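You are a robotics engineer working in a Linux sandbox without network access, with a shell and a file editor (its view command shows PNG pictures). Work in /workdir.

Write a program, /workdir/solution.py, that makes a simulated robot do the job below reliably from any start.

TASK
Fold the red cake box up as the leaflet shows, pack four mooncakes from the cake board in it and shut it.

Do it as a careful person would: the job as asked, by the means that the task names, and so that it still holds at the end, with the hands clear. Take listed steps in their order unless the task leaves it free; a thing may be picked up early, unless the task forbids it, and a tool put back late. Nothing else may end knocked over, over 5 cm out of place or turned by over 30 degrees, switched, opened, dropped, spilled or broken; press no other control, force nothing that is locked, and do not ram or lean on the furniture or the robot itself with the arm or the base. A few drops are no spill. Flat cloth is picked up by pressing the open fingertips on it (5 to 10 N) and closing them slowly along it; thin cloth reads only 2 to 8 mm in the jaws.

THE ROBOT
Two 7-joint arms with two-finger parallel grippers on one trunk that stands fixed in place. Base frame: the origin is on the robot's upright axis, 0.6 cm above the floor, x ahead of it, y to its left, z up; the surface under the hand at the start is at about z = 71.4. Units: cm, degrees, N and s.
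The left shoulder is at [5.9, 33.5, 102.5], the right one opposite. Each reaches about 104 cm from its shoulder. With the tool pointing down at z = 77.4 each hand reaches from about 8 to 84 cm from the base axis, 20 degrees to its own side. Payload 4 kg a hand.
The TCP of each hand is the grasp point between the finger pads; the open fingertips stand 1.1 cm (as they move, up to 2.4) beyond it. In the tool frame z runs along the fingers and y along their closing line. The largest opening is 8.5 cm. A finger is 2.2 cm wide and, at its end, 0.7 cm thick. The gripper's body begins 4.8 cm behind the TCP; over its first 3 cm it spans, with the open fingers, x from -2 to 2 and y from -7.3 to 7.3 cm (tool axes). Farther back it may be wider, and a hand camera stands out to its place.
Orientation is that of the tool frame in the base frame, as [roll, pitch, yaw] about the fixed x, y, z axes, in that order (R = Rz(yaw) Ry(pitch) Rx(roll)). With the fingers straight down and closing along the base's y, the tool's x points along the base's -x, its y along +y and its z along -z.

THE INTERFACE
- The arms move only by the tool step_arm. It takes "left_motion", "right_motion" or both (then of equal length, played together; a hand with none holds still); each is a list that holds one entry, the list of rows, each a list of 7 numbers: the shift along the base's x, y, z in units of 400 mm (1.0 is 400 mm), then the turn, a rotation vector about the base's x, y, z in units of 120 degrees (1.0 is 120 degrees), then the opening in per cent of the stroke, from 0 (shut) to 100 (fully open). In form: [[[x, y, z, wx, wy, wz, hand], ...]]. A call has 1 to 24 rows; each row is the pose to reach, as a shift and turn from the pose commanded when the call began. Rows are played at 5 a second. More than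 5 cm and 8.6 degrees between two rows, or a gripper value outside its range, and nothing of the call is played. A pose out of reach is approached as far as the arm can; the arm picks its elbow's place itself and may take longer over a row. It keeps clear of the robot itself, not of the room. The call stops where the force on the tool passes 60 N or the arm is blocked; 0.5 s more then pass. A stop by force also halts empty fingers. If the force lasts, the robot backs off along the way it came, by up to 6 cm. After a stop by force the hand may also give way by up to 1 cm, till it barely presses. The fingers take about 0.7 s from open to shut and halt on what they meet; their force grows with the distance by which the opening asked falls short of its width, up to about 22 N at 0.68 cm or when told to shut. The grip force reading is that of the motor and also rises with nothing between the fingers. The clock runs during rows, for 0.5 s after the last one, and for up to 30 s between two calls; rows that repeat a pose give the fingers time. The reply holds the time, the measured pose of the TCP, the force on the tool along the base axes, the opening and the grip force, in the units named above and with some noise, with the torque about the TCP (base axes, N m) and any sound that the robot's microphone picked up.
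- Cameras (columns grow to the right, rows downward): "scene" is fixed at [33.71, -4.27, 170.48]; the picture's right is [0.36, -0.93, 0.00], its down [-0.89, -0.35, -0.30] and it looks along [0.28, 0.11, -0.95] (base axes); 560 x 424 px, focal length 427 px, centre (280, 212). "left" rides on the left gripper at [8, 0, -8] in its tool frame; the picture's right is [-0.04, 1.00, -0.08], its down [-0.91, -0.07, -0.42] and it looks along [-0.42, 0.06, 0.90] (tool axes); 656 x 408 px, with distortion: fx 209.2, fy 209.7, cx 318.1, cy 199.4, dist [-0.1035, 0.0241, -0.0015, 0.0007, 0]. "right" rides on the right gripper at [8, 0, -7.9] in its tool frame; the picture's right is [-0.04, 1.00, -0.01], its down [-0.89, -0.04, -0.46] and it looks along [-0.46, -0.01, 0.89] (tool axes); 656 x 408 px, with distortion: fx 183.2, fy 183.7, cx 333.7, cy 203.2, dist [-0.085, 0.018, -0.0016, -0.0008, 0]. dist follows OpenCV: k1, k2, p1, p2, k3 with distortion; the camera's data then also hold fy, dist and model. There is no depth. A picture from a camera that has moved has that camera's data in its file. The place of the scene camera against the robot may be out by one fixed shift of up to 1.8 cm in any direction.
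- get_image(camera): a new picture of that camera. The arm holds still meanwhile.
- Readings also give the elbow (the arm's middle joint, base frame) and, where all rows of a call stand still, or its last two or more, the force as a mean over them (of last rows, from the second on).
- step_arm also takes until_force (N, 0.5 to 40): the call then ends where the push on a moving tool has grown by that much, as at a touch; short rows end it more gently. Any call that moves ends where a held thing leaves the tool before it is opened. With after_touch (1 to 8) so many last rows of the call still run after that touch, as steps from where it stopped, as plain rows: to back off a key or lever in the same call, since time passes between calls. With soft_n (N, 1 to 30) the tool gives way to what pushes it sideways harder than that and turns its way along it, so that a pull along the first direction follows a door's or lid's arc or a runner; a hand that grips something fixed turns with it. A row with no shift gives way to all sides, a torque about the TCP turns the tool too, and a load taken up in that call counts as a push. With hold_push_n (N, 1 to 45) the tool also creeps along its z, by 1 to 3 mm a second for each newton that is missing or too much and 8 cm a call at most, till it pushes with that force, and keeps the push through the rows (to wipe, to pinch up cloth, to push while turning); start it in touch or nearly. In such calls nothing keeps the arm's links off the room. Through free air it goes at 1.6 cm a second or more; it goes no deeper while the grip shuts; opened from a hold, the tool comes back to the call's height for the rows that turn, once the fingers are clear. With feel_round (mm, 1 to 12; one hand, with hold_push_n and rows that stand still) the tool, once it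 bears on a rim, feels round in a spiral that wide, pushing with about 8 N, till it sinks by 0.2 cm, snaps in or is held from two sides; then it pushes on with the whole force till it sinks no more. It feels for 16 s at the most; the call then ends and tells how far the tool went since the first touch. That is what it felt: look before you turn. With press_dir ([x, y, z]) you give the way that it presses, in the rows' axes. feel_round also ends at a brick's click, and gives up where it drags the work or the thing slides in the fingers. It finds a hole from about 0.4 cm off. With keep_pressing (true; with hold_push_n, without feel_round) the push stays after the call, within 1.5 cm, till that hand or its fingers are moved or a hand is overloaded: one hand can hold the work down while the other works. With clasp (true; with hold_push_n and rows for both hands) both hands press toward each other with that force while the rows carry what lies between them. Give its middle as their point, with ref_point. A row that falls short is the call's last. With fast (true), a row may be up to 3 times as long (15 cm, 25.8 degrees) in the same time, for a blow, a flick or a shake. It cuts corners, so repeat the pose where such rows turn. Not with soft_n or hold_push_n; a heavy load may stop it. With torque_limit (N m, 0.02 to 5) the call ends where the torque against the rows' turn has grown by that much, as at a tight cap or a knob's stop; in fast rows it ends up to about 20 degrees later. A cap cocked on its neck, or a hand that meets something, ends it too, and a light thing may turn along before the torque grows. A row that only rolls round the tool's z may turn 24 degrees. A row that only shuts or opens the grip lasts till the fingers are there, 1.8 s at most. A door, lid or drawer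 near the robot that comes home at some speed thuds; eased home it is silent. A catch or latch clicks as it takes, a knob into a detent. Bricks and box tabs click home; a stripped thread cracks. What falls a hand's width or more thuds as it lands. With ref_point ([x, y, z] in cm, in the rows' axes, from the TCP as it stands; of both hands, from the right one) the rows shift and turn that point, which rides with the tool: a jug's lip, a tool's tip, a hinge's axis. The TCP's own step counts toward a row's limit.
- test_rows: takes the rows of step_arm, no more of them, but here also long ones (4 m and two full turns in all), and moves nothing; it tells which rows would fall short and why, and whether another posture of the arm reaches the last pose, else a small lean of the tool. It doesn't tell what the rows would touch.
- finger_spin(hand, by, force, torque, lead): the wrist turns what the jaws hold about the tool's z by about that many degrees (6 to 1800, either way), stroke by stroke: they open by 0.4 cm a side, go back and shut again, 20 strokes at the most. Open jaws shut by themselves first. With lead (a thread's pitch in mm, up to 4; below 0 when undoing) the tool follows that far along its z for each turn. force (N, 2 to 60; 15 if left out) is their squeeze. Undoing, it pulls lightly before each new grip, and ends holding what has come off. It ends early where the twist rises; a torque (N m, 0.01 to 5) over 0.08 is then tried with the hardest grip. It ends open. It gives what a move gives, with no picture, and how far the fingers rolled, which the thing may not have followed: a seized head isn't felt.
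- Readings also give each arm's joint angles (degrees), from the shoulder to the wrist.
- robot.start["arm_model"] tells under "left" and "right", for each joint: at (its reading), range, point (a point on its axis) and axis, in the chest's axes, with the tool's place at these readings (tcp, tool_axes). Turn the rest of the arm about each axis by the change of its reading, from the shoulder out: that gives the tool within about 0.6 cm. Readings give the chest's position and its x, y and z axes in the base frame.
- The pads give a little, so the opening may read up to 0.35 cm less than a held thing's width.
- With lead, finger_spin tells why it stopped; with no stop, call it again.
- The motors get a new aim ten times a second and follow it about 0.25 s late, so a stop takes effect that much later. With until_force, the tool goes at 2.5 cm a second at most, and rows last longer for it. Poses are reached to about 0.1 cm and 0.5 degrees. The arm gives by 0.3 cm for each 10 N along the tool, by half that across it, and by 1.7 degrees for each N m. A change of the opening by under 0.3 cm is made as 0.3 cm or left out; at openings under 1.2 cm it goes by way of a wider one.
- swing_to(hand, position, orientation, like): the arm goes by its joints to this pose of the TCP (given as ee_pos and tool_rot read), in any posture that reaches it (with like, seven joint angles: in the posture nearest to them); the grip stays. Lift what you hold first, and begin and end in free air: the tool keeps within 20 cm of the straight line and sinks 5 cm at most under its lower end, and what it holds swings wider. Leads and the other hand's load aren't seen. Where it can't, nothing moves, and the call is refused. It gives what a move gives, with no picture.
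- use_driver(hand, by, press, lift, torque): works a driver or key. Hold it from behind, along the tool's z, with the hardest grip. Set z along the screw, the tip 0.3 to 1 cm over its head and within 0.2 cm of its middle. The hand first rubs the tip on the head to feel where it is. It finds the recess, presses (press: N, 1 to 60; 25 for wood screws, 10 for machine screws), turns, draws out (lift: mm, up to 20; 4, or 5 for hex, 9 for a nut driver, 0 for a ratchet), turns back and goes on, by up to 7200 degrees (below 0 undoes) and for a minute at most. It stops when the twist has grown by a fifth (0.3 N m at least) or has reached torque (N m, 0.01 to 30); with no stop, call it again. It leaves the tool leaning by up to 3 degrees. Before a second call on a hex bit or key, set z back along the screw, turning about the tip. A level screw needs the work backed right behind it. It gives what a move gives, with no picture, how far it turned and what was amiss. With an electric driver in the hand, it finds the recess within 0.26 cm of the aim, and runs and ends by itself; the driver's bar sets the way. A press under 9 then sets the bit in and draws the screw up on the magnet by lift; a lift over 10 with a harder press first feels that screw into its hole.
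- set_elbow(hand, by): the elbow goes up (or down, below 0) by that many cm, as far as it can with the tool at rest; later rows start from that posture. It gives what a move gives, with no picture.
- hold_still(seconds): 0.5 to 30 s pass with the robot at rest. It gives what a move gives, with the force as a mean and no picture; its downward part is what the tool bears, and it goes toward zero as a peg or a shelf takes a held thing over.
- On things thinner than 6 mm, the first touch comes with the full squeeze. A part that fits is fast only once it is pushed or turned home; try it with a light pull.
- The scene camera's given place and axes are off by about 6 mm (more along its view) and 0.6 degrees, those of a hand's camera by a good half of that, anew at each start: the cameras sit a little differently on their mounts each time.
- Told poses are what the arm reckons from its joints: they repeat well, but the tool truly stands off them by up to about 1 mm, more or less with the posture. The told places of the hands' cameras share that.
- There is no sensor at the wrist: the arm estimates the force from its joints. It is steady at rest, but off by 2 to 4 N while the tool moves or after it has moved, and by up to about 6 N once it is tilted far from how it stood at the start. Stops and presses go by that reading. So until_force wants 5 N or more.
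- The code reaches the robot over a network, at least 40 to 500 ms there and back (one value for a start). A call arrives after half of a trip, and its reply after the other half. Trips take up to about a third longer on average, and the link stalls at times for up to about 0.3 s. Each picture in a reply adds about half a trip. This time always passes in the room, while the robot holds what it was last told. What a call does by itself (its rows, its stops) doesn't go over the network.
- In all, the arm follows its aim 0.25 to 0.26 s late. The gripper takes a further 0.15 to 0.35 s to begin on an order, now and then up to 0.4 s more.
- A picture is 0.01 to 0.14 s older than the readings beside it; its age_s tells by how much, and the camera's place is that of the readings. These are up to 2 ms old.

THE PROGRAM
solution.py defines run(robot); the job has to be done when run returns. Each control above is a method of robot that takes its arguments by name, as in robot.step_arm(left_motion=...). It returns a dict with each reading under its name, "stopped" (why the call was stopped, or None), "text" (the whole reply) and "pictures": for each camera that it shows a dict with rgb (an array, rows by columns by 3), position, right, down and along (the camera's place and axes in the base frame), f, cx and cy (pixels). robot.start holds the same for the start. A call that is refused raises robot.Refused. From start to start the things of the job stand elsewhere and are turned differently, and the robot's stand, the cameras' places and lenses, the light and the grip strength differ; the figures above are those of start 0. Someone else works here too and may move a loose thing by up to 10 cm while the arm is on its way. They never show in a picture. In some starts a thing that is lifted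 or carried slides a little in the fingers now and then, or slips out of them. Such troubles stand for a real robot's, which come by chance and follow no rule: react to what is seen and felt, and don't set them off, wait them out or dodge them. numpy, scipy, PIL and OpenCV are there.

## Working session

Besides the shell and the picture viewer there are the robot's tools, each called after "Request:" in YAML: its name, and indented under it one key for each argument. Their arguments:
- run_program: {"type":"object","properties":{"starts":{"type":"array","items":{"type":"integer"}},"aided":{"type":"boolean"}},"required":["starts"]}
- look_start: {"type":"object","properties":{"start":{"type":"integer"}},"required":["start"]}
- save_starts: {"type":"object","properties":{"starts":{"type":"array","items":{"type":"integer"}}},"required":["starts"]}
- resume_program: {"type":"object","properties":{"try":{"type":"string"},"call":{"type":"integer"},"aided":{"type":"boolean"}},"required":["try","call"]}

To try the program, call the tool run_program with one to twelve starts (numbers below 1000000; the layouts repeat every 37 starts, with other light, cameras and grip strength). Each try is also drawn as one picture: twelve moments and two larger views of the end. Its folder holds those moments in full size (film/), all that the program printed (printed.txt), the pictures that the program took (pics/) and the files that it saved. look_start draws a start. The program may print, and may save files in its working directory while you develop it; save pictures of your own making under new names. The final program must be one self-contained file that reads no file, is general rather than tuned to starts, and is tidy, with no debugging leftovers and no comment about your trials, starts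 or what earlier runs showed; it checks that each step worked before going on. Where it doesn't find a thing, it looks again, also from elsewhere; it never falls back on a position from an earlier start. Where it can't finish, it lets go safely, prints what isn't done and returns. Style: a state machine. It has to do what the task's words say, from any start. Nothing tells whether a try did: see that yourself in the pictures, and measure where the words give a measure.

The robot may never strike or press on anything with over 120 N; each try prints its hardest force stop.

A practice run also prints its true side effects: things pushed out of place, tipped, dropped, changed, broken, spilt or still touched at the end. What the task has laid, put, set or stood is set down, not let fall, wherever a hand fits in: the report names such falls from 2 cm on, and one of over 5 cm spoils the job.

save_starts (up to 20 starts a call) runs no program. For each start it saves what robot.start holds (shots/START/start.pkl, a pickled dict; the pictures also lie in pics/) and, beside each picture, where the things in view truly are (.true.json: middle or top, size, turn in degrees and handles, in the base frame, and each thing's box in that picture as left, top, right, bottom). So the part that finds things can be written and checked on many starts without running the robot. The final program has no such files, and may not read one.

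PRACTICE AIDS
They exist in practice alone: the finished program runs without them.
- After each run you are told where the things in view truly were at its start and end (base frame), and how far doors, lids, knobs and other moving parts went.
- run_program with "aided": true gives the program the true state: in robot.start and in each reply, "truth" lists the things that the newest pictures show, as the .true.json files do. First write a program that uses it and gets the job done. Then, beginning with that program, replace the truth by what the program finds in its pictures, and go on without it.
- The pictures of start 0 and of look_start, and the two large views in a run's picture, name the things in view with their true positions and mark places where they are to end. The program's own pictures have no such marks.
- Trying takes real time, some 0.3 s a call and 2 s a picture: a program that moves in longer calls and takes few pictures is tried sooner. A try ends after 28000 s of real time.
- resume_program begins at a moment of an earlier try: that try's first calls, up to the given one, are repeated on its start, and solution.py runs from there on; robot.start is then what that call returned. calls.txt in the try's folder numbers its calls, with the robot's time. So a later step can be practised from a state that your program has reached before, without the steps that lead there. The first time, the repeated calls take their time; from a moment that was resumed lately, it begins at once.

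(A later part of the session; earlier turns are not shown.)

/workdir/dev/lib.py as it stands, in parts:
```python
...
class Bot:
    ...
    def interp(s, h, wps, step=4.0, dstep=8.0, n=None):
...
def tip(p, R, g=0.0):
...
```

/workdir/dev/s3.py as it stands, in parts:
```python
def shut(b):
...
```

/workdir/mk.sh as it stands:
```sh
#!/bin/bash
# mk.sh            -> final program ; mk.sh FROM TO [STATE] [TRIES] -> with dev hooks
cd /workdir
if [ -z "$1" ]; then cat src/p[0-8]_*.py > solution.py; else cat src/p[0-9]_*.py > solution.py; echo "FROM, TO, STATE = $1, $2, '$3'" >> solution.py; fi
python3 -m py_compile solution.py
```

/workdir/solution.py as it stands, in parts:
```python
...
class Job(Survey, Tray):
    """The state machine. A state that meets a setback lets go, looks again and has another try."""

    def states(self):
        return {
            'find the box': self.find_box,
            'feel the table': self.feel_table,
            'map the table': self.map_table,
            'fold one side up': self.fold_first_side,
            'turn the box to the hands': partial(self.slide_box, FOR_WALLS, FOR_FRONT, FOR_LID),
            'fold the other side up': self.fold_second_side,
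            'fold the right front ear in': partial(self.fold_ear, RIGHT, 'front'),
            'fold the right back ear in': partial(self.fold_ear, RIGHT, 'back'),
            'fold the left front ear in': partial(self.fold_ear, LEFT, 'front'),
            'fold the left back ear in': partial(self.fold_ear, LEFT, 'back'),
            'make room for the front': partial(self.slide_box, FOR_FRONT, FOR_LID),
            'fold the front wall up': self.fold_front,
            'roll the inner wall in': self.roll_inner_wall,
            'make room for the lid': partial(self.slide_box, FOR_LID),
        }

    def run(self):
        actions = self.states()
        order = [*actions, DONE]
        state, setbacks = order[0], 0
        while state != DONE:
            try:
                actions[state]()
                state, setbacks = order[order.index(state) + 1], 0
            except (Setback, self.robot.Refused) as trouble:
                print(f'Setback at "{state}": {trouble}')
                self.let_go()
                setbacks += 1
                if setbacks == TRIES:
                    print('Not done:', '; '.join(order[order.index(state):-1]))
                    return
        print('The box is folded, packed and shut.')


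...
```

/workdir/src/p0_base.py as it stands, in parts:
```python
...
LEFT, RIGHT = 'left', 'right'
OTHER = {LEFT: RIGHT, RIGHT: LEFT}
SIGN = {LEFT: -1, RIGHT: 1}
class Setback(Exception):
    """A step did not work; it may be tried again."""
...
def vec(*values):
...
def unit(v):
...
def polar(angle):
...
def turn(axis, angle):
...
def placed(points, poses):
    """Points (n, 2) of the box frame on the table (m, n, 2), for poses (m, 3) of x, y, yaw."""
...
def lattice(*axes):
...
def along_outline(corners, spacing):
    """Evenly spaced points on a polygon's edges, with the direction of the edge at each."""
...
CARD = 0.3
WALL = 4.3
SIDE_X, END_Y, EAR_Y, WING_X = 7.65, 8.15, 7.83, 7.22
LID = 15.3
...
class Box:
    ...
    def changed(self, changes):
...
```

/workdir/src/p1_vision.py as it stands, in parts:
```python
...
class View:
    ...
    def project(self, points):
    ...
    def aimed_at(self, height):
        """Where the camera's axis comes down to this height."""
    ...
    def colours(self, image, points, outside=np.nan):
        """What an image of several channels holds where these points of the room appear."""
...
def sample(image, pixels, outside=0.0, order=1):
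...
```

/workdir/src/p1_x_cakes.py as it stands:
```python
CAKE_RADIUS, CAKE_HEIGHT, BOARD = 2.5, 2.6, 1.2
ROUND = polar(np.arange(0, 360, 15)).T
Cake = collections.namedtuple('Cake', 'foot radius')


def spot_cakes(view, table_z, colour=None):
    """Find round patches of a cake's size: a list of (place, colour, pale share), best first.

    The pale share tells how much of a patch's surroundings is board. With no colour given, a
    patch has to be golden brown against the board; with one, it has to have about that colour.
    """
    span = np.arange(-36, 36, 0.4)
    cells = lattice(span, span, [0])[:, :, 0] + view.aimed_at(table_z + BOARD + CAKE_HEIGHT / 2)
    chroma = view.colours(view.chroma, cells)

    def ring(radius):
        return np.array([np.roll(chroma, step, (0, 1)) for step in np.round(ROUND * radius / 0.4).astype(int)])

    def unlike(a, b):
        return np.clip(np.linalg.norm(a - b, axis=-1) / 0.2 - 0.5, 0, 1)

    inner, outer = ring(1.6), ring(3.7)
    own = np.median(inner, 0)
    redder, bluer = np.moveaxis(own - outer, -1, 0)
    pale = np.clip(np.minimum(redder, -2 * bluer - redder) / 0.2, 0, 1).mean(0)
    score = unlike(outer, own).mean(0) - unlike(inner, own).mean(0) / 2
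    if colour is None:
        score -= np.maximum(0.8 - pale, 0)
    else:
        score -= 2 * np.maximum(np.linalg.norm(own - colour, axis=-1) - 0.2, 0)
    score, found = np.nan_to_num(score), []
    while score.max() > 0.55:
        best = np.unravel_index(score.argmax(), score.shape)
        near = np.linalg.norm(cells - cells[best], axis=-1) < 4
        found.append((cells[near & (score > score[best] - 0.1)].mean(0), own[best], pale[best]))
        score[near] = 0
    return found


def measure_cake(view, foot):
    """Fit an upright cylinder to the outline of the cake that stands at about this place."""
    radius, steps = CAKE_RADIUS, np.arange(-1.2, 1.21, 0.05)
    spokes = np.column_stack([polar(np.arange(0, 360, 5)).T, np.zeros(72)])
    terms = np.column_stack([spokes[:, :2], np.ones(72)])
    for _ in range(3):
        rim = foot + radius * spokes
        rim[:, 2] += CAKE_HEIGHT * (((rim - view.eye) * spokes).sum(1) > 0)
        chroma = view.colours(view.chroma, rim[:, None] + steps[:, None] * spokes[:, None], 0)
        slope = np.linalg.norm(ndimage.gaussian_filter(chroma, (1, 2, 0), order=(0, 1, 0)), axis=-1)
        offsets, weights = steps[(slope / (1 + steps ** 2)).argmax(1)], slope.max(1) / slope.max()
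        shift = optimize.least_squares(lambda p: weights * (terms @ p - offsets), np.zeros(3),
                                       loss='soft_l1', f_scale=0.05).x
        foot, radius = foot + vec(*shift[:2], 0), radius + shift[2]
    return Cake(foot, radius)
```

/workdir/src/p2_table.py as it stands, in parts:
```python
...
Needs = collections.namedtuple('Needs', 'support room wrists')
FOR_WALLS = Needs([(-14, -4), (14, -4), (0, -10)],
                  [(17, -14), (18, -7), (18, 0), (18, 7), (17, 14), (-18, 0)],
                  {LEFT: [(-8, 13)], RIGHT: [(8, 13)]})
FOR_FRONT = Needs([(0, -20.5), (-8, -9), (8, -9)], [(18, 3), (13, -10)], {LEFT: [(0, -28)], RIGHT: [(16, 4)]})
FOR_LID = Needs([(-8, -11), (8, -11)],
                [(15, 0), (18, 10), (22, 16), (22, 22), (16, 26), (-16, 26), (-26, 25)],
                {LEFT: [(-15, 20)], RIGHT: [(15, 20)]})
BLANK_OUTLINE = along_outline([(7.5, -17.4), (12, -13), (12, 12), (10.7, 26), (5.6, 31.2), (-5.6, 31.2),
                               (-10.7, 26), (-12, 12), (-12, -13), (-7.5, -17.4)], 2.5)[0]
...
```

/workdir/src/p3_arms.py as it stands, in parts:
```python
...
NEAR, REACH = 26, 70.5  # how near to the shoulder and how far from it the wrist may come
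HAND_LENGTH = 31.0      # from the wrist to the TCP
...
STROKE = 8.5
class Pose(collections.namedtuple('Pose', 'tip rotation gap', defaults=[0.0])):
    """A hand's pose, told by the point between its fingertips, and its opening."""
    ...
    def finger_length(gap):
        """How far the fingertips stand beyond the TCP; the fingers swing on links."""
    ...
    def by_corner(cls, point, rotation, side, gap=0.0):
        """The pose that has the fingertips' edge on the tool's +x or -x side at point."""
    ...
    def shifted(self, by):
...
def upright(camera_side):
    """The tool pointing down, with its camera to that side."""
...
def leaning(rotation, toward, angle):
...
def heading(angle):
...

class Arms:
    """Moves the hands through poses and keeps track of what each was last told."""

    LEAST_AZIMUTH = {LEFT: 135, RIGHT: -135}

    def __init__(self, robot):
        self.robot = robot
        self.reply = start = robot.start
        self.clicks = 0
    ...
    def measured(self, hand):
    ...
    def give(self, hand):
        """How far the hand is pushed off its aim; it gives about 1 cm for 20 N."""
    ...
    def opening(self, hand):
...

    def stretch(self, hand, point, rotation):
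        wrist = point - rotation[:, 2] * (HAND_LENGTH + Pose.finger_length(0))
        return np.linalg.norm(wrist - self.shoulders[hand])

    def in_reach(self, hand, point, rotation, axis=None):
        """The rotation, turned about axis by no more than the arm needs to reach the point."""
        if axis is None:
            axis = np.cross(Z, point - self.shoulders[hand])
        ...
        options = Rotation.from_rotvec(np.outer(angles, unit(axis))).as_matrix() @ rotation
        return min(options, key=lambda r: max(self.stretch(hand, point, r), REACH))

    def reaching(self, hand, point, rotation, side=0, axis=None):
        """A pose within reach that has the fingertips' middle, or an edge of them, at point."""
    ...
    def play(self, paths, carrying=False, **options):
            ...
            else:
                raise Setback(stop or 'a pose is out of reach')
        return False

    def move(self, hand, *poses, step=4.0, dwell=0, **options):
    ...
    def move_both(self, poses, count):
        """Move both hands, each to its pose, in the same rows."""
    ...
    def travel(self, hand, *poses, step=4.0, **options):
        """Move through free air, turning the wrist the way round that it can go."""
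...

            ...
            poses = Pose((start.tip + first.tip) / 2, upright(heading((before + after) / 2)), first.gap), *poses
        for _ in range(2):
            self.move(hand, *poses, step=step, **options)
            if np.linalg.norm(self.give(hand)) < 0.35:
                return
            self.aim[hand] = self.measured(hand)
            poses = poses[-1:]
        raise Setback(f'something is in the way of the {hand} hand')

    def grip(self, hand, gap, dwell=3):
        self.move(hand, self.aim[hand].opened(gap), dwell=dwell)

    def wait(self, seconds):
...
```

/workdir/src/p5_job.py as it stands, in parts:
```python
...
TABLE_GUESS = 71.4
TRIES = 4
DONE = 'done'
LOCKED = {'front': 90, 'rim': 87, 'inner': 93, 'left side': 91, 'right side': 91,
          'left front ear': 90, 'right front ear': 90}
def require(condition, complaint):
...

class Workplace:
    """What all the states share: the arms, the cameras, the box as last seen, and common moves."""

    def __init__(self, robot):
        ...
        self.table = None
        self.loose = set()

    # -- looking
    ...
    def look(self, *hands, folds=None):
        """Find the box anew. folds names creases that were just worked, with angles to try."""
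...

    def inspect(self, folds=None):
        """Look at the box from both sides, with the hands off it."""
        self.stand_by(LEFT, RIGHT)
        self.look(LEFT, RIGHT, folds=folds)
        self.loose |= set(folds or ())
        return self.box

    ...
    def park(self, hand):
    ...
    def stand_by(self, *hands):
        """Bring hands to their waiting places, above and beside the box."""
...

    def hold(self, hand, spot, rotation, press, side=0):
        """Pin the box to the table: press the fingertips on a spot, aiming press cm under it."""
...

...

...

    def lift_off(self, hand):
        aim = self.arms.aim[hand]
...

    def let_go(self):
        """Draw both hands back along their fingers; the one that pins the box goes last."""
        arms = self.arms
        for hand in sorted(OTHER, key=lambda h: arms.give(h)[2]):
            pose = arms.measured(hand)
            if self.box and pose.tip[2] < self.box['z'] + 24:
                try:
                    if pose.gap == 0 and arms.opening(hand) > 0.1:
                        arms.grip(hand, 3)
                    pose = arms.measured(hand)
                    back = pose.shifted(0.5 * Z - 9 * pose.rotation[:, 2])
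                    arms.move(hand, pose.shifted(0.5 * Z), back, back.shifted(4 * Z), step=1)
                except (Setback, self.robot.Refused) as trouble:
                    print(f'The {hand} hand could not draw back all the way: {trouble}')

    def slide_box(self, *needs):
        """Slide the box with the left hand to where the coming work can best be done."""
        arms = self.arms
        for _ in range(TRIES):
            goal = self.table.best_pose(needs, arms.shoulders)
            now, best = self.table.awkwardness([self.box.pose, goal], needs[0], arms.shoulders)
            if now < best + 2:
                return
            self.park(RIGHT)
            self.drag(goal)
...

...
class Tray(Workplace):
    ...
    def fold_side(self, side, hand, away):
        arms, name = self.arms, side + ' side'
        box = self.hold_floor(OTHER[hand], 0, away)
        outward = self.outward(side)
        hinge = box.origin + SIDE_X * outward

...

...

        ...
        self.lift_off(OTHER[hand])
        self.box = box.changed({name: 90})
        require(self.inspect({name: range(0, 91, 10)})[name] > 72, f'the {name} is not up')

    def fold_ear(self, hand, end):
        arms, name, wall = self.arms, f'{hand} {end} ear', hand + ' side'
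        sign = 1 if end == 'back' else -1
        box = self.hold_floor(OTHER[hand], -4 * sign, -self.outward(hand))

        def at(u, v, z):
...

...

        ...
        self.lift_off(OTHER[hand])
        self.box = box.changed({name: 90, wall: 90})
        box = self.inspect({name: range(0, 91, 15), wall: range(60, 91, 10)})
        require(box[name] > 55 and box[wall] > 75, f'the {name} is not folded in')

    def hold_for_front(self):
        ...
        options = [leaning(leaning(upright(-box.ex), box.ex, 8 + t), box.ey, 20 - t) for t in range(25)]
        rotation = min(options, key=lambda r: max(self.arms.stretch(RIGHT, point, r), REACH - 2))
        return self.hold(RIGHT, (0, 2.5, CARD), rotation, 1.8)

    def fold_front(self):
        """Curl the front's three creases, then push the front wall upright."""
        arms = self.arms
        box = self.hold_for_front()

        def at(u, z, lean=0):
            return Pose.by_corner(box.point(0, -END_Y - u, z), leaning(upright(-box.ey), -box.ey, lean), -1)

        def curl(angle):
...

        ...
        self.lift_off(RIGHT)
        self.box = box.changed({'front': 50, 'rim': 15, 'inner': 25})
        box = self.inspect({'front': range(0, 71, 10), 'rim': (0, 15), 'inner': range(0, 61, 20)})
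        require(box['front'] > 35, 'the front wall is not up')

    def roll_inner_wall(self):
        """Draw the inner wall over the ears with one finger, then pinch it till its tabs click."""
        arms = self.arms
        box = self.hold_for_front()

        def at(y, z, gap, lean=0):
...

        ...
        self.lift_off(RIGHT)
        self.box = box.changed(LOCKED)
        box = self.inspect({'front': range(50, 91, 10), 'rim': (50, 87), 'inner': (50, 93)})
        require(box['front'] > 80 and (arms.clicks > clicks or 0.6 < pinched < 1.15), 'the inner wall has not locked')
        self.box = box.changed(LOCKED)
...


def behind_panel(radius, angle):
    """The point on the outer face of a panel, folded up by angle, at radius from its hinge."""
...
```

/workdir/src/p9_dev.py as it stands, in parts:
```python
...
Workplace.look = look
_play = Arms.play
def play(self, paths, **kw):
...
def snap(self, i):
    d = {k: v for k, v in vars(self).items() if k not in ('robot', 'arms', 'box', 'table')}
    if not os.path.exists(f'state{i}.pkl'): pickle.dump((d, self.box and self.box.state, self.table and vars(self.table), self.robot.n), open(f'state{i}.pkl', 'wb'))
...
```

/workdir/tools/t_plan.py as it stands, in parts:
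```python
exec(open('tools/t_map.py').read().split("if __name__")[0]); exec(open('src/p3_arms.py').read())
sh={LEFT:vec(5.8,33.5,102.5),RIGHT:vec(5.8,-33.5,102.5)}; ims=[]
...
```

```bash
cd /workdir && python3 - <<'E'
def sub(f,*pairs):
    s=open(f).read()
    for a,b in pairs:
        assert s.count(a)==1,(f,a,s.count(a))
        s=s.replace(a,b)
    open(f,'w').write(s)
open('tools/sub.py','w').write('''def sub(f,*pairs):
    f='/workdir/src/'+f; s=open(f).read()
    for a,b in pairs:
        assert s.count(a)==1,(f,a,s.count(a))
        s=s.replace(a,b)
    open(f,'w').write(s)
def between(f,a,b,new):
    f='/workdir/src/'+f; s=open(f).read(); i=s.index(a); j=s.index(b,i+1) if b else len(s)
    open(f,'w').write(s[:i]+new+s[j:])
''')
exec(open('tools/sub.py').read())
between('p1_x_cakes.py',"Cake = coll","def measure_cake",'''Cake = collections.namedtuple('Cake', 'foot radius')
Patch = collections.namedtuple('Patch', 'place colour surroundings')


def spot_cakes(view, height, colour=None):
    """Find round patches of a cake's size at this height, the clearest first.

    With no colour given, a patch has to be golden brown against something pale.
    """
    span = np.arange(-36, 36, 0.4)
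    cells = lattice(span, span, [0])[:, :, 0] + view.aimed_at(height)
    chroma = view.colours(view.chroma, cells)

    def ring(radius):
        return np.array([np.roll(chroma, step, (0, 1)) for step in np.round(ROUND * radius / 0.4).astype(int)])

    def unlike(a, b):
        return np.clip(np.linalg.norm(a - b, axis=-1) / 0.2 - 0.5, 0, 1)

    inner, outer = ring(1.6), ring(3.7)
    own = np.median(inner, 0)
    score = unlike(outer, own).mean(0) - unlike(inner, own).mean(0) / 3
    score -= ndimage.uniform_filter(1 - abs(sample(view.score, view.project(cells), order=0)), 18) / 2
    if colour is None:
        redder, bluer = np.moveaxis(own - outer, -1, 0)
        pale = np.clip(np.minimum(redder, -2 * bluer - redder) / 0.2, 0, 1).mean(0)
        score -= np.maximum(0.8 - pale, 0) / 2
    else:
        score -= np.maximum(np.linalg.norm(own - colour, axis=-1) - 0.12, 0)
    score, found = np.nan_to_num(score), []
    while score.max() > 0.8:
        i, j = np.unravel_index(score.argmax(), score.shape)
        near = np.linalg.norm(cells - cells[i, j], axis=-1) < 4
        found.append(Patch(cells[near & (score > score[i, j] - 0.1)].mean(0), own[i, j], outer[:, i, j]))
        score[near] = 0
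    return found


''')
sub('p3_arms.py',
('''    def stretch(self, hand, point, rotation):
        wrist = point - rotation[:, 2] * (HAND_LENGTH + Pose.finger_length(0))
        return np.linalg.norm(wrist - self.shoulders[hand])
''','''    def strain(self, hand, point, rotation):
        """By how much the wrist would be too far from the shoulder, or too near to it."""
        wrist = point - rotation[:, 2] * (HAND_LENGTH + Pose.finger_length(0))
        distance = np.linalg.norm(wrist - self.shoulders[hand])
        return max(distance - REACH, NEAR - distance, 0)
'''),
("key=lambda r: max(self.stretch(hand, point, r), REACH))","key=lambda r: self.strain(hand, point, r))"),
('''        for _ in range(2):
            self.move(hand, *poses, step=step, **options)
''','''        for _ in range(2):
            try:
                self.move(hand, *poses, step=step, **options)
            except OutOfReach:
                self.raise_elbow(hand)
                self.move(hand, *poses, step=step, **options)
'''),
('''                raise Setback(stop or 'a pose is out of reach')''','''                raise Setback(stop) if stop else OutOfReach('a pose is out of reach')'''),
('''class Arms:''','''class OutOfReach(Setback):
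    """An arm fell short of a pose."""


class Arms:'''),
('''    def grip(self, hand''','''    def raise_elbow(self, hand):
        self.reply = self.robot.set_elbow(hand=hand, by=25)

    def grip(self, hand'''))
sub('p5_job.py',
('''        self.loose = set()
''','''        self.in_work = {}       # the creases being folded, with the angles that they may have
        self.loose = set()      # the creases that were folded and that nothing holds
'''),
('''    def inspect(self, folds=None):
        """Look at the box from both sides, with the hands off it."""
        self.stand_by(LEFT, RIGHT)
        self.look(LEFT, RIGHT, folds=folds)
        self.loose |= set(folds or ())
''','''    def inspect(self, expected=()):
        """Look at the box and the creases in work from both sides, with the hands off it."""
        self.box = self.box.changed(expected)
        self.stand_by(LEFT, RIGHT)
        self.look(LEFT, RIGHT, folds=self.in_work)
        self.loose |= set(self.in_work)
'''),
("key=lambda r: max(self.arms.stretch(RIGHT, point, r), REACH - 2))","key=lambda r: self.arms.strain(RIGHT, point + 2 * Y, r))"),
('''        arms, name = self.arms, side + ' side'
''','''        arms, name = self.arms, side + ' side'
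        self.in_work = {name: range(0, 91, 10), side + ' front ear': (-25, 0), side + ' back ear': (-25, 0)}
'''),
('''        self.box = box.changed({name: 90})
        require(self.inspect({name: range(0, 91, 10)})[name] > 72''','''        require(self.inspect({name: 90})[name] > 72'''),
('''        sign = 1 if end == 'back' else -1
''','''        sign = 1 if end == 'back' else -1
        self.in_work = {name: range(-30, 91, 15), wall: range(60, 91, 10)}
'''),
('''        self.box = box.changed({name: 90, wall: 90})
        box = self.inspect({name: range(0, 91, 15), wall: range(60, 91, 10)})
''','''        box = self.inspect({name: 90, wall: 90})
'''),
('''then push the front wall upright."""
        arms = self.arms
''','''then push the front wall upright."""
        arms = self.arms
        self.in_work = {'front': range(0, 71, 10), 'rim': (0, 15), 'inner': range(0, 61, 20)}
'''),
('''            return Pose.by_corner(box.point(0, -END_Y - u, z), leaning(upright(-box.ey), -box.ey, lean), -1)
''','''            rotation = leaning(upright(-box.ey), -box.ey, lean)
            return arms.reaching(LEFT, box.point(0, -END_Y - u, z), rotation, -1, box.ex)
'''),
('''        self.box = box.changed({'front': 50, 'rim': 15, 'inner': 25})
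        box = self.inspect({'front': range(0, 71, 10), 'rim': (0, 15), 'inner': range(0, 61, 20)})
''','''        box = self.inspect({'front': 50, 'rim': 15, 'inner': 25})
'''),
('''till its tabs click."""
        arms = self.arms
''','''till its tabs click."""
        arms = self.arms
        self.in_work = {'front': range(50, 91, 10), 'rim': (10, 50, 87), 'inner': (50, 93)}
'''),
('''        self.box = box.changed(LOCKED)
        box = self.inspect({'front': range(50, 91, 10), 'rim': (50, 87), 'inner': (50, 93)})
''','''        box = self.inspect(LOCKED)
'''),
("box = self.hold_floor(OTHER[hand], 0, away)","box = self.hold_floor(OTHER[hand], (0, 0), away)"),
("self.hold_floor(OTHER[hand], -4 * sign, ","self.hold_floor(OTHER[hand], (0, -4 * sign), "),
)
between('p5_job.py',"    def hold(self","    def lift_off",'''    def approach(self, hand, target):
        """Bring a hand to the pose target() by the box, while the other hand watches the box."""
        for _ in range(TRIES):
            self.stand_by(OTHER[hand])
            self.arms.travel(hand, target())
            before = self.box.pose
            if np.all(abs(self.look(OTHER[hand]).pose - before) < (1.5, 1.5, 5)):
                return self.box
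        raise Setback('the box does not stay in its place')

    def hold(self, hand, spot, rotation, press, side=0):
        """Pin the box to the table: press the fingertips on a spot, aiming press cm under it."""
        def above(height):
            return self.arms.reaching(hand, self.box.point(*spot) + height * Z, self.box.axes @ slant, side)

        slant = self.box.axes.T @ rotation
        self.approach(hand, lambda: above(12 - spot[2]))
        self.arms.travel(hand, above(11 - spot[2]), above(0.7), step=1.5)
        self.arms.move(hand, above(-press), step=0.6)
        require(self.arms.give(hand)[2] > press - 0.5, 'the box is not under the fingers')
        return self.look(OTHER[hand])

    def hold_floor(self, hand, spot, away):
        return self.hold(hand, (*spot, CARD), out_of_the_way(hand, away), 1.8)

''')
between('p5_job.py',"    def let_go","    def slide_box",'''    def let_go(self):
        """Draw both hands back along their fingers; the one that pins the box goes last."""
        for hand in sorted(OTHER, key=lambda h: self.arms.give(h)[2]):
            for _ in range(2):
                try:
                    self.draw_back(hand)
                    break
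                except OutOfReach:
                    self.arms.raise_elbow(hand)
                except Setback as trouble:
                    print(f'The {hand} hand could not draw back all the way: {trouble}')

    def draw_back(self, hand):
        arms = self.arms
        if arms.aim[hand].gap == 0 and arms.opening(hand) > 0.1:
            arms.grip(hand, 3)
        pose = arms.measured(hand).shifted(0.5 * Z)
        back = pose.tip - 8 * pose.rotation[:, 2]
        clear = [arms.reaching(hand, point, pose.rotation)._replace(gap=pose.gap)
                 for point in (back, vec(*back[:2], max(back[2], TABLE_GUESS + 17)))]
        if pose.tip[2] < TABLE_GUESS + 24:
            arms.move(hand, pose, *clear, step=1)

''')
s=open('src/p5_job.py').read(); i=s.index('def behind_panel'); open('src/p5_job.py','w').write(s[:i])
sub('p5_job.py',('class Workplace:',s[i:].rstrip()+'''


def out_of_the_way(hand, away):
    """The rotation of a hand that holds the box down and leans away from the work."""
    camera_side = max(np.cross(Z, away), np.cross(away, Z), key=lambda v: v @ heading(180 - 65 * SIGN[hand]))
    return leaning(upright(camera_side), away, 25)


class Workplace:'''),("DONE = 'done'\n","AGAIN, DONE = 'again', 'done'\n"))
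E
cat > src/p6_lid.py <<'E'
class Lid(Workplace):
    """The states that raise the lid, fold its wings and flap, and shut it: pictures 6 to 8."""

    def from_the_left(self, point, roll=0):
        """A rotation that lays the left hand's fingers low, so that they get under the lid."""
        ex = self.box.ex
        return self.arms.in_reach(LEFT, point, turn(ex, -roll) @ leaning(upright(ex), -ex, 55), Z)

    def raise_lid(self):
        """Tip the tray by its front wall, put a finger under the lifted lid and push that upright."""
        arms = self.arms
        self.in_work = {'back': range(0, 61, 10)}

        def pinch(z, gap=0, tilt=0):
            foot, tipped = self.box.point(2.5, -8.3, 0), turn(self.box.ex, tilt)
            rotation = arms.in_reach(RIGHT, foot, upright(-self.box.ex), self.box.ey)
            return Pose(foot + tipped @ (0.5 * self.box.ey + z * Z), tipped @ rotation, gap)

        def low(x, y, z):
            return Pose(box.point(x, y, z), self.from_the_left(box.point(x, y, z)))

        def arc(angle, x=-8.7):
            below = np.interp(angle, [35, 90], [2.6, 1.4])
            return low(x, *((END_Y, CARD / 2) + 14 * polar(angle) + below * polar(angle - 90)))

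        self.approach(RIGHT, lambda: pinch(11, 3))
        arms.travel(RIGHT, pinch(9, 3), pinch(1, 3), step=1.5)
        arms.move(RIGHT, pinch(1), dwell=4)
        require(0.6 < arms.opening(RIGHT) < 1.3, 'the front wall is not between the fingers')
        box = self.look(LEFT)
        arms.travel(LEFT, low(-15, 19, 8))
        arms.move(RIGHT, *(pinch(1, tilt=tilt) for tilt in range(3, 22, 3)))
        arms.travel(LEFT, low(-8.5, 19, 7), step=2)
        arms.move(RIGHT, *(pinch(1, tilt=tilt) for tilt in range(18, -1, -2)), pinch(0.6))
        arms.move(LEFT, *map(arc, range(39, 89, 7)), step=1.5)
        arms.wait(3)
        arms.move(LEFT, *map(arc, (75, 60, 45, 35)), arc(35, -15), step=2)
        arms.move(RIGHT, pinch(0.8, 3), dwell=3)
        self.lift_off(RIGHT)
        require(self.inspect({'back': 35})['back'] > 20, 'the lid is not up')

    def fold_wing(self, hand):
        """Put a finger under the wing, press the lid down beside it and fold the wing over."""
        arms, holder, name = self.arms, OTHER[hand], hand + ' wing'
        self.in_work = {name: range(0, 101, 20), 'back': range(15, 56, 10)}
        slid = np.zeros(3)

        def at(u, z, lean=35):
            outward = self.outward(hand)
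            rotation = leaning(upright(-outward), outward, lean)
            point = self.box.point(0, 20.5, z) + (WING_X + u) * outward + slid
            return arms.reaching(hand, point, rotation, 1, rotation[:, 0])

        def arc(angle):
            radius = np.interp(angle, [50, 90, 150], [1.9, 2.4, 2.7])
            return at(*behind_panel(radius, angle), np.interp(angle, [60, 110], [35, 20]))

        def press(angle, height=1):
            point = box.point(0, *((END_Y, height) + 12 * polar(angle)))
            away = unit(self.outward(holder) + 0.7 * unit((arms.shoulders[holder] - point) * (1, 1, 0)))
            return arms.reaching(holder, point, out_of_the_way(holder, away))

        box = self.approach(hand, lambda: at(7, 9))
        top = box['back'] + 15
        arms.travel(hand, at(7, 8), at(6, 3), at(1.3, 1.5), step=2)
        arms.travel(holder, press(top, 6), press(top))
        arms.move(holder, *map(press, np.linspace(top, 0, 11)), press(0, -1.5), step=0.8)
        slid = (arms.measured(holder).tip - press(0).tip) * (1, 1, 0)
        arms.move(hand, *map(arc, range(55, 176, 8)), at(-2.7, -0.3, 20), step=0.7)
        arms.wait(4)
        arms.move(hand, *map(arc, (140, 115, 90, 70)), at(7, 9, 20), step=1.5)
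        arms.move(holder, *map(press, np.linspace(0, top, 11)), press(top, 6), step=1.1)
        require(self.inspect({name: 90})[name] > 65, f'the {name} is not folded in')

    def fold_flap(self):
        """Draw the lid upright by its flap, grip the flap by its faces and bend it over."""
        arms = self.arms
        self.in_work = {'flap': range(0, 81, 20), 'back': range(15, 66, 10)}
        box = self.hold_floor(RIGHT, (2, 0), self.box.ex)
        slant = leaning(upright(box.ex), -box.ex, 15)

        def hook(angle, gap=8, above=0):
            """The far finger's pad just behind the flap's edge."""
            point = box.point(-1, *((END_Y, above - 1.9) + 23 * polar(angle)))
            rotation = arms.in_reach(LEFT, point - gap / 2 * box.ey, slant, box.ex)
            return Pose(point + rotation[:, 1] * gap / 2, rotation, gap)

        def face(angle, fold, gap=0, radius=1.4):
            point = (END_Y, CARD / 2) + (WALL + LID) * polar(angle) + radius * polar(angle + fold)
            point += max(gap - CARD, 0) / 2 * polar(angle + fold + 90)
            return Pose(box.point(-1, *point), turn(box.ex, angle + fold - 90) @ slant, gap)

        start = box['back'] + 0.8 * box['lid'] - 8
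        arms.travel(LEFT, hook(start, above=13).shifted(-12 * box.ex - 8 * box.ey), hook(start, above=11))
        arms.move(LEFT, *(hook(a, np.interp(a, [50, 86], [8, 3])) for a in np.linspace(start, 86, 11)), step=2)
        for gap in (2, 1, 0):
            arms.move(LEFT, face(87, 3, gap), dwell=2)
        require(0.1 < arms.opening(LEFT) < 0.6, 'the flap is not between the fingers')
        arms.move(LEFT, *(face(np.interp(f, [3, 70, 92], [87, 35, 32]), f) for f in np.linspace(9, 92, 15)), step=2)
        arms.move(LEFT, *(face(*step) for step in np.linspace((34, 85), (48, 52), 5)), step=2)
        arms.move(LEFT, face(48, 52, 2), dwell=4)
        arms.move(LEFT, face(48, 52, 2, 8), face(48, 52, 2, 8).shifted(-14 * box.ex - 8 * box.ey), step=2)
        self.lift_off(RIGHT)
        require(self.inspect({'flap': 45})['flap'] > 20, 'the flap is not folded')

    def shut_lid(self):
        """Bring the lid down with the left hand, while the right one tucks the flap in."""
        arms = self.arms
        self.in_work = {'back': range(30, 91, 15), 'lid': range(0, 91, 10), 'flap': (45, 90)}
        slant = leaning(upright(-self.box.ey), self.box.ex, 15)
        box = self.hold(RIGHT, (-2, -7.9, 4.6), leaning(slant, -self.box.ey, 20), 0.8, -1)
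        pinned = arms.aim[RIGHT]

        def sweep(angle, x=-4):
            """One finger leads the lid; as that comes down, the other one backs the back wall."""
            wall = np.interp(angle, [0, 48, 90, 125, 140, 180, 183], [0, 48, 80, 85, 90, 90, 92])
            lead = (END_Y + np.interp(angle, [110, 150], [0.55, 0]), 0) + WALL * polar(wall) + behind_panel(7.3, angle)
            lead += 4 * (polar(min(angle, 90)) - (0, 1))
            gap, roll = np.interp(angle, [40, 110], [0, STROKE]), np.interp(angle, [100, 150], [0, 34])
            if angle > 150:
                along, down = 8.7 - lead[0], lead[1] - 3
                gap, roll = np.hypot(along, down), np.degrees(np.arctan2(down, along))
            point = box.point(x, *(lead + gap / 2 * polar(-roll)))
            return Pose.by_corner(point, self.from_the_left(point, roll), -1, gap)

        def tuck(angle, droop, radius=2.5):
            """The finger on the flap, which droops from the lid's edge by this angle."""
            point = (END_Y + 0.2, WALL) + LID * polar(angle) + behind_panel(radius, 180 + droop)
            return arms.reaching(RIGHT, box.point(-3, *point), leaning(slant, -box.ey, 5), -1)

        start = np.clip(box['back'] + box['lid'] - 16, 16, 140)
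        arms.travel(LEFT, sweep(start, -13).shifted(7 * Z), sweep(start, -12))
        arms.move(LEFT, sweep(start, -6), *map(sweep, np.arange(start + 5, 130, 10)), step=1.5)
        arms.move(LEFT, sweep(140), sweep(152), step=0.7)
        arms.move(RIGHT, pinned.shifted(1.6 * Z), pinned.shifted(2.7 * Z - 1.6 * box.ey), step=0.5)
        arms.move(RIGHT, pinned.shifted(5 * Z - 4 * box.ey), tuck(152, 10, 6), tuck(152, -10, 4), tuck(152, 0))
        arms.move(RIGHT, *(tuck(152, droop) for droop in range(10, 71, 10)), step=0.5)
        for angle, droop in ((156, 90), (162, 102), (168, 104)):
            arms.move_both({LEFT: sweep(angle), RIGHT: tuck(angle, droop)}, 4)
        arms.move(LEFT, sweep(174), step=0.4)
        require(arms.give(LEFT)[2] < 1.2, 'the lid does not go down')
        arms.move(RIGHT, pinned.shifted(1.7 * Z - 1.1 * box.ey), pinned.shifted(5 * Z - 4 * box.ey), step=0.5)
        arms.move(LEFT, sweep(180), sweep(181), step=0.4, dwell=3)
        arms.move(LEFT, sweep(181).shifted(3 * Z), step=0.5)
        arms.move(LEFT, sweep(181).shifted(10 * Z), step=2)
        self.lift_off(RIGHT)
        arms.wait(5)
        box = self.inspect({'back': 90, 'lid': 90, 'flap': 90})
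        require(box['back'] + box['lid'] > 174 and box['flap'] > 65, 'the lid is not shut')


E
cat > src/p7_pack.py <<'E'
class Packing(Workplace):
    """The state that packs the cakes, one at a time, with the right hand."""

    SLOTS = vec((-3.2, 3.5), (3.2, 3.5), (-3.2, -2.95), (3.2, -2.95))
    WALLS = along_outline([(-7.5, -7.3), (7.5, -7.3), (7.5, 7.7), (-7.5, 7.7)], 0.5)[0]
    CAKE_LOOKOUTS = ((46, -22), (64, -16), (40, -10), (66, 2), (54, -32))
    GENTLE_GRIP = 2.2
    sample_cake = None
    rounds = 0

    def in_box(self, point):
        return np.all(abs((point - self.box.origin) @ self.box.axes[:, :2]) < SIDE_X)

    def see_cakes(self):
        """The cakes that the right hand's camera shows, wherever they stand."""
        view, table_z = self.view(RIGHT), self.box['z']
        height = table_z + BOARD + CAKE_HEIGHT / 2
        self.sample_cake = self.sample_cake or next(iter(spot_cakes(view, height)), None)
        if not self.sample_cake:
            return []
        board, cakes = np.median(self.sample_cake.surroundings, 0), []
        for patch in spot_cakes(view, height, self.sample_cake.colour):
            on_board = np.mean(np.linalg.norm(patch.surroundings - board, axis=1) < 0.15) > 0.1
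            base = CARD if self.in_box(patch.place) else BOARD * on_board
            cakes.append(measure_cake(view, vec(*patch.place[:2], table_z + base)))
        return cakes

    def search_cakes(self):
        for x, y in self.CAKE_LOOKOUTS:
            self.arms.travel(RIGHT, self.arms.reaching(RIGHT, vec(x, y, self.box['z'] + 22), upright(-X)))
            cakes = [cake for cake in self.see_cakes() if not self.in_box(cake.foot)]
            if cakes:
                return cakes
        raise Setback('there is no further cake in sight')

    def look_into_box(self):
        """The free slots, the cakes in the box, and those of them that are off the slots."""
        self.park(LEFT)
        box = self.look(LEFT)
        self.arms.travel(RIGHT, self.arms.reaching(RIGHT, box.point(9, 0, 15), upright(-box.ex)))
        cakes = [cake for cake in self.see_cakes() if self.in_box(cake.foot)]
        slots = placed(self.SLOTS, box.pose)[0]
        distances = np.array([np.linalg.norm(slots - cake.foot[:2], axis=1) for cake in cakes]).reshape(-1, 4)
        seated = distances < 1.3
        return self.SLOTS[~seated.any(0)], cakes, [c for c, s in zip(cakes, seated.any(1)) if not s]

    def plan_grip(self, cake, cakes):
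        """The awkwardness and rotation of the best grip on a cake: pads level, fingers clear."""
        rims = [other.foot[:2] + CAKE_RADIUS * ROUND for other in cakes if other is not cake]
        obstacles = np.vstack([placed(self.WALLS, self.box.pose)[0], *rims])

        def rated(azimuth):
            rotation = self.arms.in_reach(RIGHT, cake.foot + 9 * Z, upright(heading(azimuth)))
            fingers = cake.foot + np.outer((-1, 1), rotation[:, 1]) * (CAKE_RADIUS + 1.2)
            room = np.linalg.norm(fingers[:, None, :2] - obstacles, axis=-1).min()
            return max(2.8 - room, 0) ** 2 + (6 * rotation[2, 1]) ** 2 + abs(azimuth - 45) / 300, rotation

        return min(map(rated, range(-45, 136, 10)), key=lambda option: option[0])

    def around(self, foot, rotation, gap):
        """The pose that has the pads on either side of a cake which stands at foot."""
        return Pose(foot + CAKE_HEIGHT / 2 * Z + 0.5 * rotation[:, 2], rotation, gap)

    def take_cake(self, choice, cakes):
        """Close the fingers, little by little, on the one of choice that is the easiest to get at."""
        arms = self.arms
        cake = min(choice, key=lambda c: self.plan_grip(c, cakes)[0] + np.linalg.norm(c.foot - self.box.origin) / 40)
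        for _ in range(TRIES):
            rotation, before = self.plan_grip(cake, cakes)[1], cake.foot
            arms.travel(RIGHT, self.around(before + 9 * Z, rotation, STROKE))
            cakes = self.see_cakes()
            require(cakes, 'the cake has gone')
            cake = min(cakes, key=lambda c: np.linalg.norm(c.foot - before))
            if np.linalg.norm(cake.foot - before) < 1.5:
                break
        else:
            raise Setback('the cake does not stay in its place')
        width = np.clip(2 * cake.radius + 0.4, 4.6, 5.5)
        arms.move(RIGHT, self.around(cake.foot - 5 * rotation[:, 2], rotation, width + 1.2), dwell=2)
        arms.travel(RIGHT, self.around(cake.foot, rotation, width + 1.2), step=0.8)
        for gap in np.arange(width + 0.4, width - 1.2, -0.1):
            arms.move(RIGHT, *(self.around(cake.foot, rotation, g) for g in (gap + 0.5, gap)), dwell=2)
            if arms.reply['right_grip_force'] > self.GENTLE_GRIP:
                return cake
        raise Setback('there is no cake between the fingers')

    def carry_in(self, cake, slot):
        """Carry the cake low over the table, lift it over the wall and set it down in the slot."""
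        arms = self.arms
        _, taken, gap = arms.aim[RIGHT]
        rotation = arms.in_reach(RIGHT, self.box.point(*slot, 4), upright(unit(self.box.ey - self.box.ex)))
        dip = CAKE_RADIUS * np.linalg.norm((rotation @ taken[2])[:2])

        def over(x, y, z, wider=0):
            return self.around(self.box.point(x, y, z), rotation, gap + wider)

        if self.in_box(cake.foot):
            arms.move(RIGHT, arms.aim[RIGHT].shifted(3.6 * Z), over(*slot, 4), step=1, carrying=True)
        else:
            lifted = self.around(vec(*cake.foot[:2], self.box['z'] + 4.8), taken, gap)
            arms.move(RIGHT, lifted, step=1, carrying=True)
            arms.move(RIGHT, over(13, slot[1], 4.8 + dip), step=2.5, carrying=True)
            self.look(LEFT)
            arms.move(RIGHT, over(11, slot[1], 5.3 + dip), over(4, slot[1], 5.3 + dip), over(*slot, 4 + dip),
                      step=2, carrying=True)
        arms.move(RIGHT, over(*slot, CARD - 0.1), step=0.6, dwell=1)
        arms.move(RIGHT, over(*slot, CARD - 0.1, 0.8), dwell=3)
        arms.move(RIGHT, arms.aim[RIGHT].shifted(-8 * rotation[:, 2]), step=1.5)

    def pack_cakes(self):
        free, inside, astray = self.look_into_box()
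        if not len(free):
            return None
        self.rounds += 1
        require(self.rounds <= 3 * len(self.SLOTS), 'the cakes do not get into their places')
        cakes = inside if astray else self.search_cakes()
        cake = self.take_cake(astray or cakes, cakes)
        self.carry_in(cake, free[0])
        return AGAIN


E
cat > src/p8_run.py <<'E'
class Job(Survey, Tray, Lid, Packing):
    """The state machine. A state that meets a setback lets go, looks again and has another try."""

    def states(self):
        return {
            'find the box': self.find_box,
            'feel the table': self.feel_table,
            'map the table': self.map_table,
            'fold one side up': self.fold_first_side,
            'turn the box to the hands': partial(self.slide_box, FOR_WALLS, FOR_FRONT, FOR_LID),
            'fold the other side up': self.fold_second_side,
            'fold the right front ear in': partial(self.fold_ear, RIGHT, 'front'),
            'fold the right back ear in': partial(self.fold_ear, RIGHT, 'back'),
            'fold the left front ear in': partial(self.fold_ear, LEFT, 'front'),
            'fold the left back ear in': partial(self.fold_ear, LEFT, 'back'),
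            'make room for the front': partial(self.slide_box, FOR_FRONT, FOR_LID),
            'fold the front wall up': self.fold_front,
            'roll the inner wall in': self.roll_inner_wall,
            'make room for the lid': partial(self.slide_box, FOR_LID, FOR_PACKING),
            'raise the lid': self.raise_lid,
            'fold the left wing in': partial(self.fold_wing, LEFT),
            'fold the right wing in': partial(self.fold_wing, RIGHT),
            'fold the flap': self.fold_flap,
            'bring the box to the cakes': partial(self.slide_box, FOR_PACKING),
            'pack the cakes': self.pack_cakes,
            'shut the lid': self.shut_lid,
        }

    def run(self):
        actions = self.states()
        order = [*actions, DONE]
        state, setbacks = order[0], 0
        while state != DONE:
            try:
                if self.in_work:
                    self.inspect()
                if actions[state]() != AGAIN:
                    state = order[order.index(state) + 1]
                setbacks, self.in_work = 0, {}
            except (Setback, self.robot.Refused) as trouble:
                print(f'Setback at "{state}": {trouble}')
                self.let_go()
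                setbacks += 1
                if setbacks == TRIES:
                    print('Not done:', '; '.join(order[order.index(state):-1]))
                    return
        print('The box is folded, packed and shut.')


def run(robot):
    Job(robot).run()
E
python3 - <<'E'
exec(open('/workdir/tools/sub.py').read())
sub('p2_table.py',("BLANK_OUTLINE =","FOR_PACKING = Needs([(-8, -11), (8, -11)], [(14, -4), (14, 4), (-26, 24)], {LEFT: [(-15, 20)], RIGHT: [(-8, 6)]})\nBLANK_OUTLINE ="))
sub('p9_dev.py',("_play = Arms.play","""_see = Packing.see_cakes
def see_cakes(self):
    r = self.robot; r.pics = []; got = _see(self); T = [vec(*q['centre']) for q in r.cakes]; txt = []
    for c in got:
        q = min(r.cakes, key=lambda q: np.linalg.norm(q['centre'][:2] - c.foot[:2]), default=None)
        txt.append('%s' % np.round(c.foot, 1) if q is None else '%s dD%.1f' % (np.round(c.foot - vec(*q['centre'][:2], q['foot_top_z'][0]), 1), 2 * c.radius - q['size'][0]))
    print(f' [{r.n}] cakes {len(got)}/{len(T)}', ' '.join(txt), 'IN', *[np.round((t - self.box.origin) @ self.box.axes, 1) for t in T if self.in_box(t)])
    r.log.append(dict(n=r.n, pics=r.pics, fit=self.box.state, cakes=r.cakes, sample=self.sample_cake and tuple(self.sample_cake), mounts=dict(self.mounts), levels=dict(self.red_levels)))
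    if CHEAT: got += [Cake(vec(*q['centre'][:2], q['foot_top_z'][0]), 2.3) for q in r.cakes if self.in_box(vec(*q['centre'])) and all(np.linalg.norm(q['centre'][:2] - c.foot[:2]) > 2 for c in got)]
    return got
Packing.see_cakes = see_cakes
CHEAT = True
_play = Arms.play"""),
("not in ('robot', 'arms', 'box', 'table')","not in ('robot', 'arms', 'box', 'table', 'sample_cake')"))
E
./mk.sh 0 20 && echo ok
```

```text
ok
```

Request:
run_program:
  starts: [8,33]
  aided: true

```text
start 8: the program ran to its end; ended at 709 s after 323 calls; force stops 0; side effects: none; picture: runs/051_start8/film.png
truly, at the start (base frame, cm): red cake box middle [60.1, 16.4, 71.2], turned 52.0 degrees; mooncake middle [57.5, -14.3, 73.4], turned -166.0 degrees; red cake box inside top [60.0, 16.5, 71.3], turned 52.0 degrees; mooncake middle [65.0, -9.2, 73.4], turned -103.0 degrees; mooncake middle [62.5, -22.0, 73.4], turned -177.0 degrees; mooncake middle [70.4, -16.8, 73.4], turned -155.0 degrees; red cake box left back ear middle [46.0, 15.0, 71.2], turned to 0.0 degrees (shut 90.0, open 0.0); red cake box back wall middle [52.0, 22.8, 71.2], turned to -0.0 degrees (shut 90.0, open 0.0); red cake box left side middle [54.1, 8.7, 71.2], turned to 0.0 degrees (shut 90.0, open 0.0); red cake box left lid wing middle [38.6, 22.0, 71.2], turned to 0.0 degrees (shut 90.0, open 0.0); red cake box lid middle [44.2, 28.8, 71.2], turned to 0.0 degrees (shut 90.0, open 0.0); red cake box right back ear middle [58.1, 30.4, 71.2], turned to 0.0 degrees (shut 90.0, open 0.0); red cake box right side middle [66.2, 24.1, 71.2], turned to 0.0 degrees (shut 90.0, open 0.0); red cake box front wall middle [68.3, 10.0, 71.2], turned to -0.0 degrees (shut 90.0, open 0.0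); red cake box left front ear middle [62.4, 2.2, 71.2], turned to -0.0 degrees (shut 90.0, open 0.0); cake board middle [63.9, -16.0, 71.6], turned 18.0 degrees
truly, at the end (base frame, cm): red cake box middle [58.2, 12.9, 71.2], turned -98.0 degrees; mooncake middle [57.5, -14.3, 73.4], turned -166.0 degrees; red cake box inside top [58.4, 12.8, 71.3], turned -98.0 degrees; mooncake middle [65.0, -9.2, 73.4], turned -103.0 degrees; mooncake middle [62.5, -22.0, 73.4], turned -177.0 degrees; mooncake middle [70.4, -16.8, 73.4], turned -155.0 degrees; red cake box left side middle [59.3, 20.4, 73.3], turned to 90.8 degrees (shut 90.0, open 0.0); red cake box right side middle [57.1, 5.1, 73.3], turned to 86.1 degrees (shut 90.0, open 0.0); cake board middle [63.9, -16.0, 71.6], turned 18.0 degrees; red cake box left front ear middle [51.2, 18.8, 73.3], turned to 89.9 degrees (shut 90.0, open 0.0); red cake box right back ear middle [65.2, 6.5, 73.5], turned to 91.6 degrees (shut 90.0, open 0.0); red cake box inner wall middle [49.4, 14.1, 76.0], turned to 76.5 degrees (shut 90.0, open 0.0); red cake box right front ear middle [49.7, 8.9, 73.5], turned to 88.3 degrees (shut 90.0, open 0.0); red cake box wall top middle [47.5, 14.4, 74.9], turned to 29.7 degrees (shut 90.0, open 0.0); red cake box left back ear middle [66.7, 16.9, 73.3], turned to 91.1 degrees (shut 90.0, open 0.0); red cake box front wall middle [48.8, 14.2, 72.9], turned to 52.4 degrees (shut 90.0, open 0.0)
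truly, parts that move: red cake box left back ear turns from 90 (shut) to 0 (open) degrees: 0 at the start, -65.2 to 159.4 on the way, 91.1 at the end; red cake box back wall turns from 90 (shut) to 0 (open) degrees: -0 at the start, -0.2 to 0.1 on the way, 0 at the end; red cake box left side turns from 90 (shut) to 0 (open) degrees: 0 at the start, 0 to 156.6 on the way, 90.8 at the end; red cake box left lid wing turns from 90 (shut) to 0 (open) degrees: 0 at the start, 0 to 0.3 on the way, 0.3 at the end; red cake box lid turns from 90 (shut) to 0 (open) degrees: 0 at the start, 0 to 0 on the way, -0 at the end; red cake box right back ear turns from 90 (shut) to 0 (open) degrees: 0 at the start, -33.2 to 159.5 on the way, 91.6 at the end; red cake box right side turns from 90 (shut) to 0 (open) degrees: 0 at the start, 0 to 147.9 on the way, 86.1 at the end; red cake box front wall turns from 90 (shut) to 0 (open) degrees: -0 at the start, -0 to 90.7 on the way, 52.4 at the end

start 33: the program ran to its end; ended at 487 s after 245 calls; force stops 0; side effects: none; picture: runs/051_start33/film.png
truly, at the start (base frame, cm): red cake box middle [48.4, 5.7, 71.7], turned -88.0 degrees; mooncake middle [49.7, -16.3, 74.1], turned 116.0 degrees; red cake box inside top [48.5, 5.7, 71.8], turned -88.0 degrees; mooncake middle [58.5, -15.6, 74.1], turned -158.0 degrees; mooncake middle [49.7, -29.2, 74.1], turned 38.0 degrees; mooncake middle [56.2, -25.2, 74.1], turned -35.0 degrees; red cake box left side middle [48.1, 15.5, 71.7], turned to 0.0 degrees (shut 90.0, open 0.0); red cake box left front ear middle [37.6, 15.2, 71.7], turned to -0.0 degrees (shut 90.0, open 0.0); red cake box front wall middle [38.0, 5.4, 71.7], turned to -0.0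 degrees (shut 90.0, open 0.0); cake board middle [53.7, -22.5, 72.1], turned 101.0 degrees; red cake box wall top middle [35.6, 5.3, 71.7], turned to -0.0 degrees (shut 90.0, open 0.0); red cake box inner wall middle [33.1, 5.3, 71.7], turned to 0.0 degrees (shut 90.0, open 0.0); red cake box left back ear middle [58.4, 15.7, 71.7], turned to 0.0 degrees (shut 90.0, open 0.0); red cake box back wall middle [58.7, 6.0, 71.7], turned to -0.0 degrees (shut 90.0, open 0.0); red cake box right side middle [48.6, -4.1, 71.7], turned to 0.0 degrees (shut 90.0, open 0.0); red cake box right front ear middle [38.1, -4.4, 71.7], turned to -0.0 degrees (shut 90.0, open 0.0)
truly, at the end (base frame, cm): red cake box middle [49.1, 10.8, 71.7], turned -89.0 degrees; mooncake middle [49.7, -16.3, 74.1], turned 116.0 degrees; red cake box inside top [49.3, 10.8, 71.8], turned -89.0 degrees; mooncake middle [58.5, -15.6, 74.1], turned -158.0 degrees; mooncake middle [56.2, -25.2, 74.1], turned -35.0 degrees; red cake box right back ear middle [57.0, 5.7, 73.8], turned to 90.1 degrees (shut 90.0, open 0.0); red cake box left back ear middle [56.7, 16.2, 73.8], turned to 92.4 degrees (shut 90.0, open 0.0); red cake box right side middle [49.2, 3.2, 73.8], turned to 89.2 degrees (shut 90.0, open 0.0); red cake box back wall middle [59.4, 11.0, 71.7], turned to -0.0 degrees (shut 90.0, open 0.0); red cake box left side middle [48.9, 18.4, 73.8], turned to 90.9 degrees (shut 90.0, open 0.0); red cake box right front ear middle [41.3, 5.7, 73.9], turned to 88.3 degrees (shut 90.0, open 0.0); red cake box inner wall middle [37.1, 10.6, 77.1], turned to 42.8 degrees (shut 90.0, open 0.0); red cake box left front ear middle [41.1, 15.6, 73.8], turned to 89.2 degrees (shut 90.0, open 0.0);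 red cake box front wall middle [39.3, 10.6, 73.1], turned to 40.3 degrees (shut 90.0, open 0.0); red cake box wall top middle [37.4, 10.6, 74.7], turned to 4.9 degrees (shut 90.0, open 0.0); red cake box lid middle [69.2, 11.2, 71.7], turned to 0.0 degrees (shut 90.0, open 0.0)
truly, parts that move: red cake box left side turns from 90 (shut) to 0 (open) degrees: 0 at the start, 0 to 157.5 on the way, 90.9 at the end; red cake box left front ear turns from 90 (shut) to 0 (open) degrees: -0 at the start, -68.4 to 156.1 on the way, 89.2 at the end; red cake box front wall turns from 90 (shut) to 0 (open) degrees: -0 at the start, -0.1 to 76.2 on the way, 40.3 at the end; red cake box wall top turns from 90 (shut) to 0 (open) degrees: -0 at the start, -0 to 16 on the way, 4.9 at the end; red cake box inner wall turns from 90 (shut) to 0 (open) degrees: 0 at the start, 0 to 79.9 on the way, 42.8 at the end; red cake box left back ear turns from 90 (shut) to 0 (open) degrees: 0 at the start, -68.3 to 159.8 on the way, 92.4 at the end; red cake box back wall turns from 90 (shut) to 0 (open) degrees: -0 at the start, -0.1 to 0.1 on the way, -0 at the end; red cake box right side turns from 90 (shut) to 0 (open) degrees: 0 at the start, 0 to 156.5 on the way, 89.2 at the end
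```

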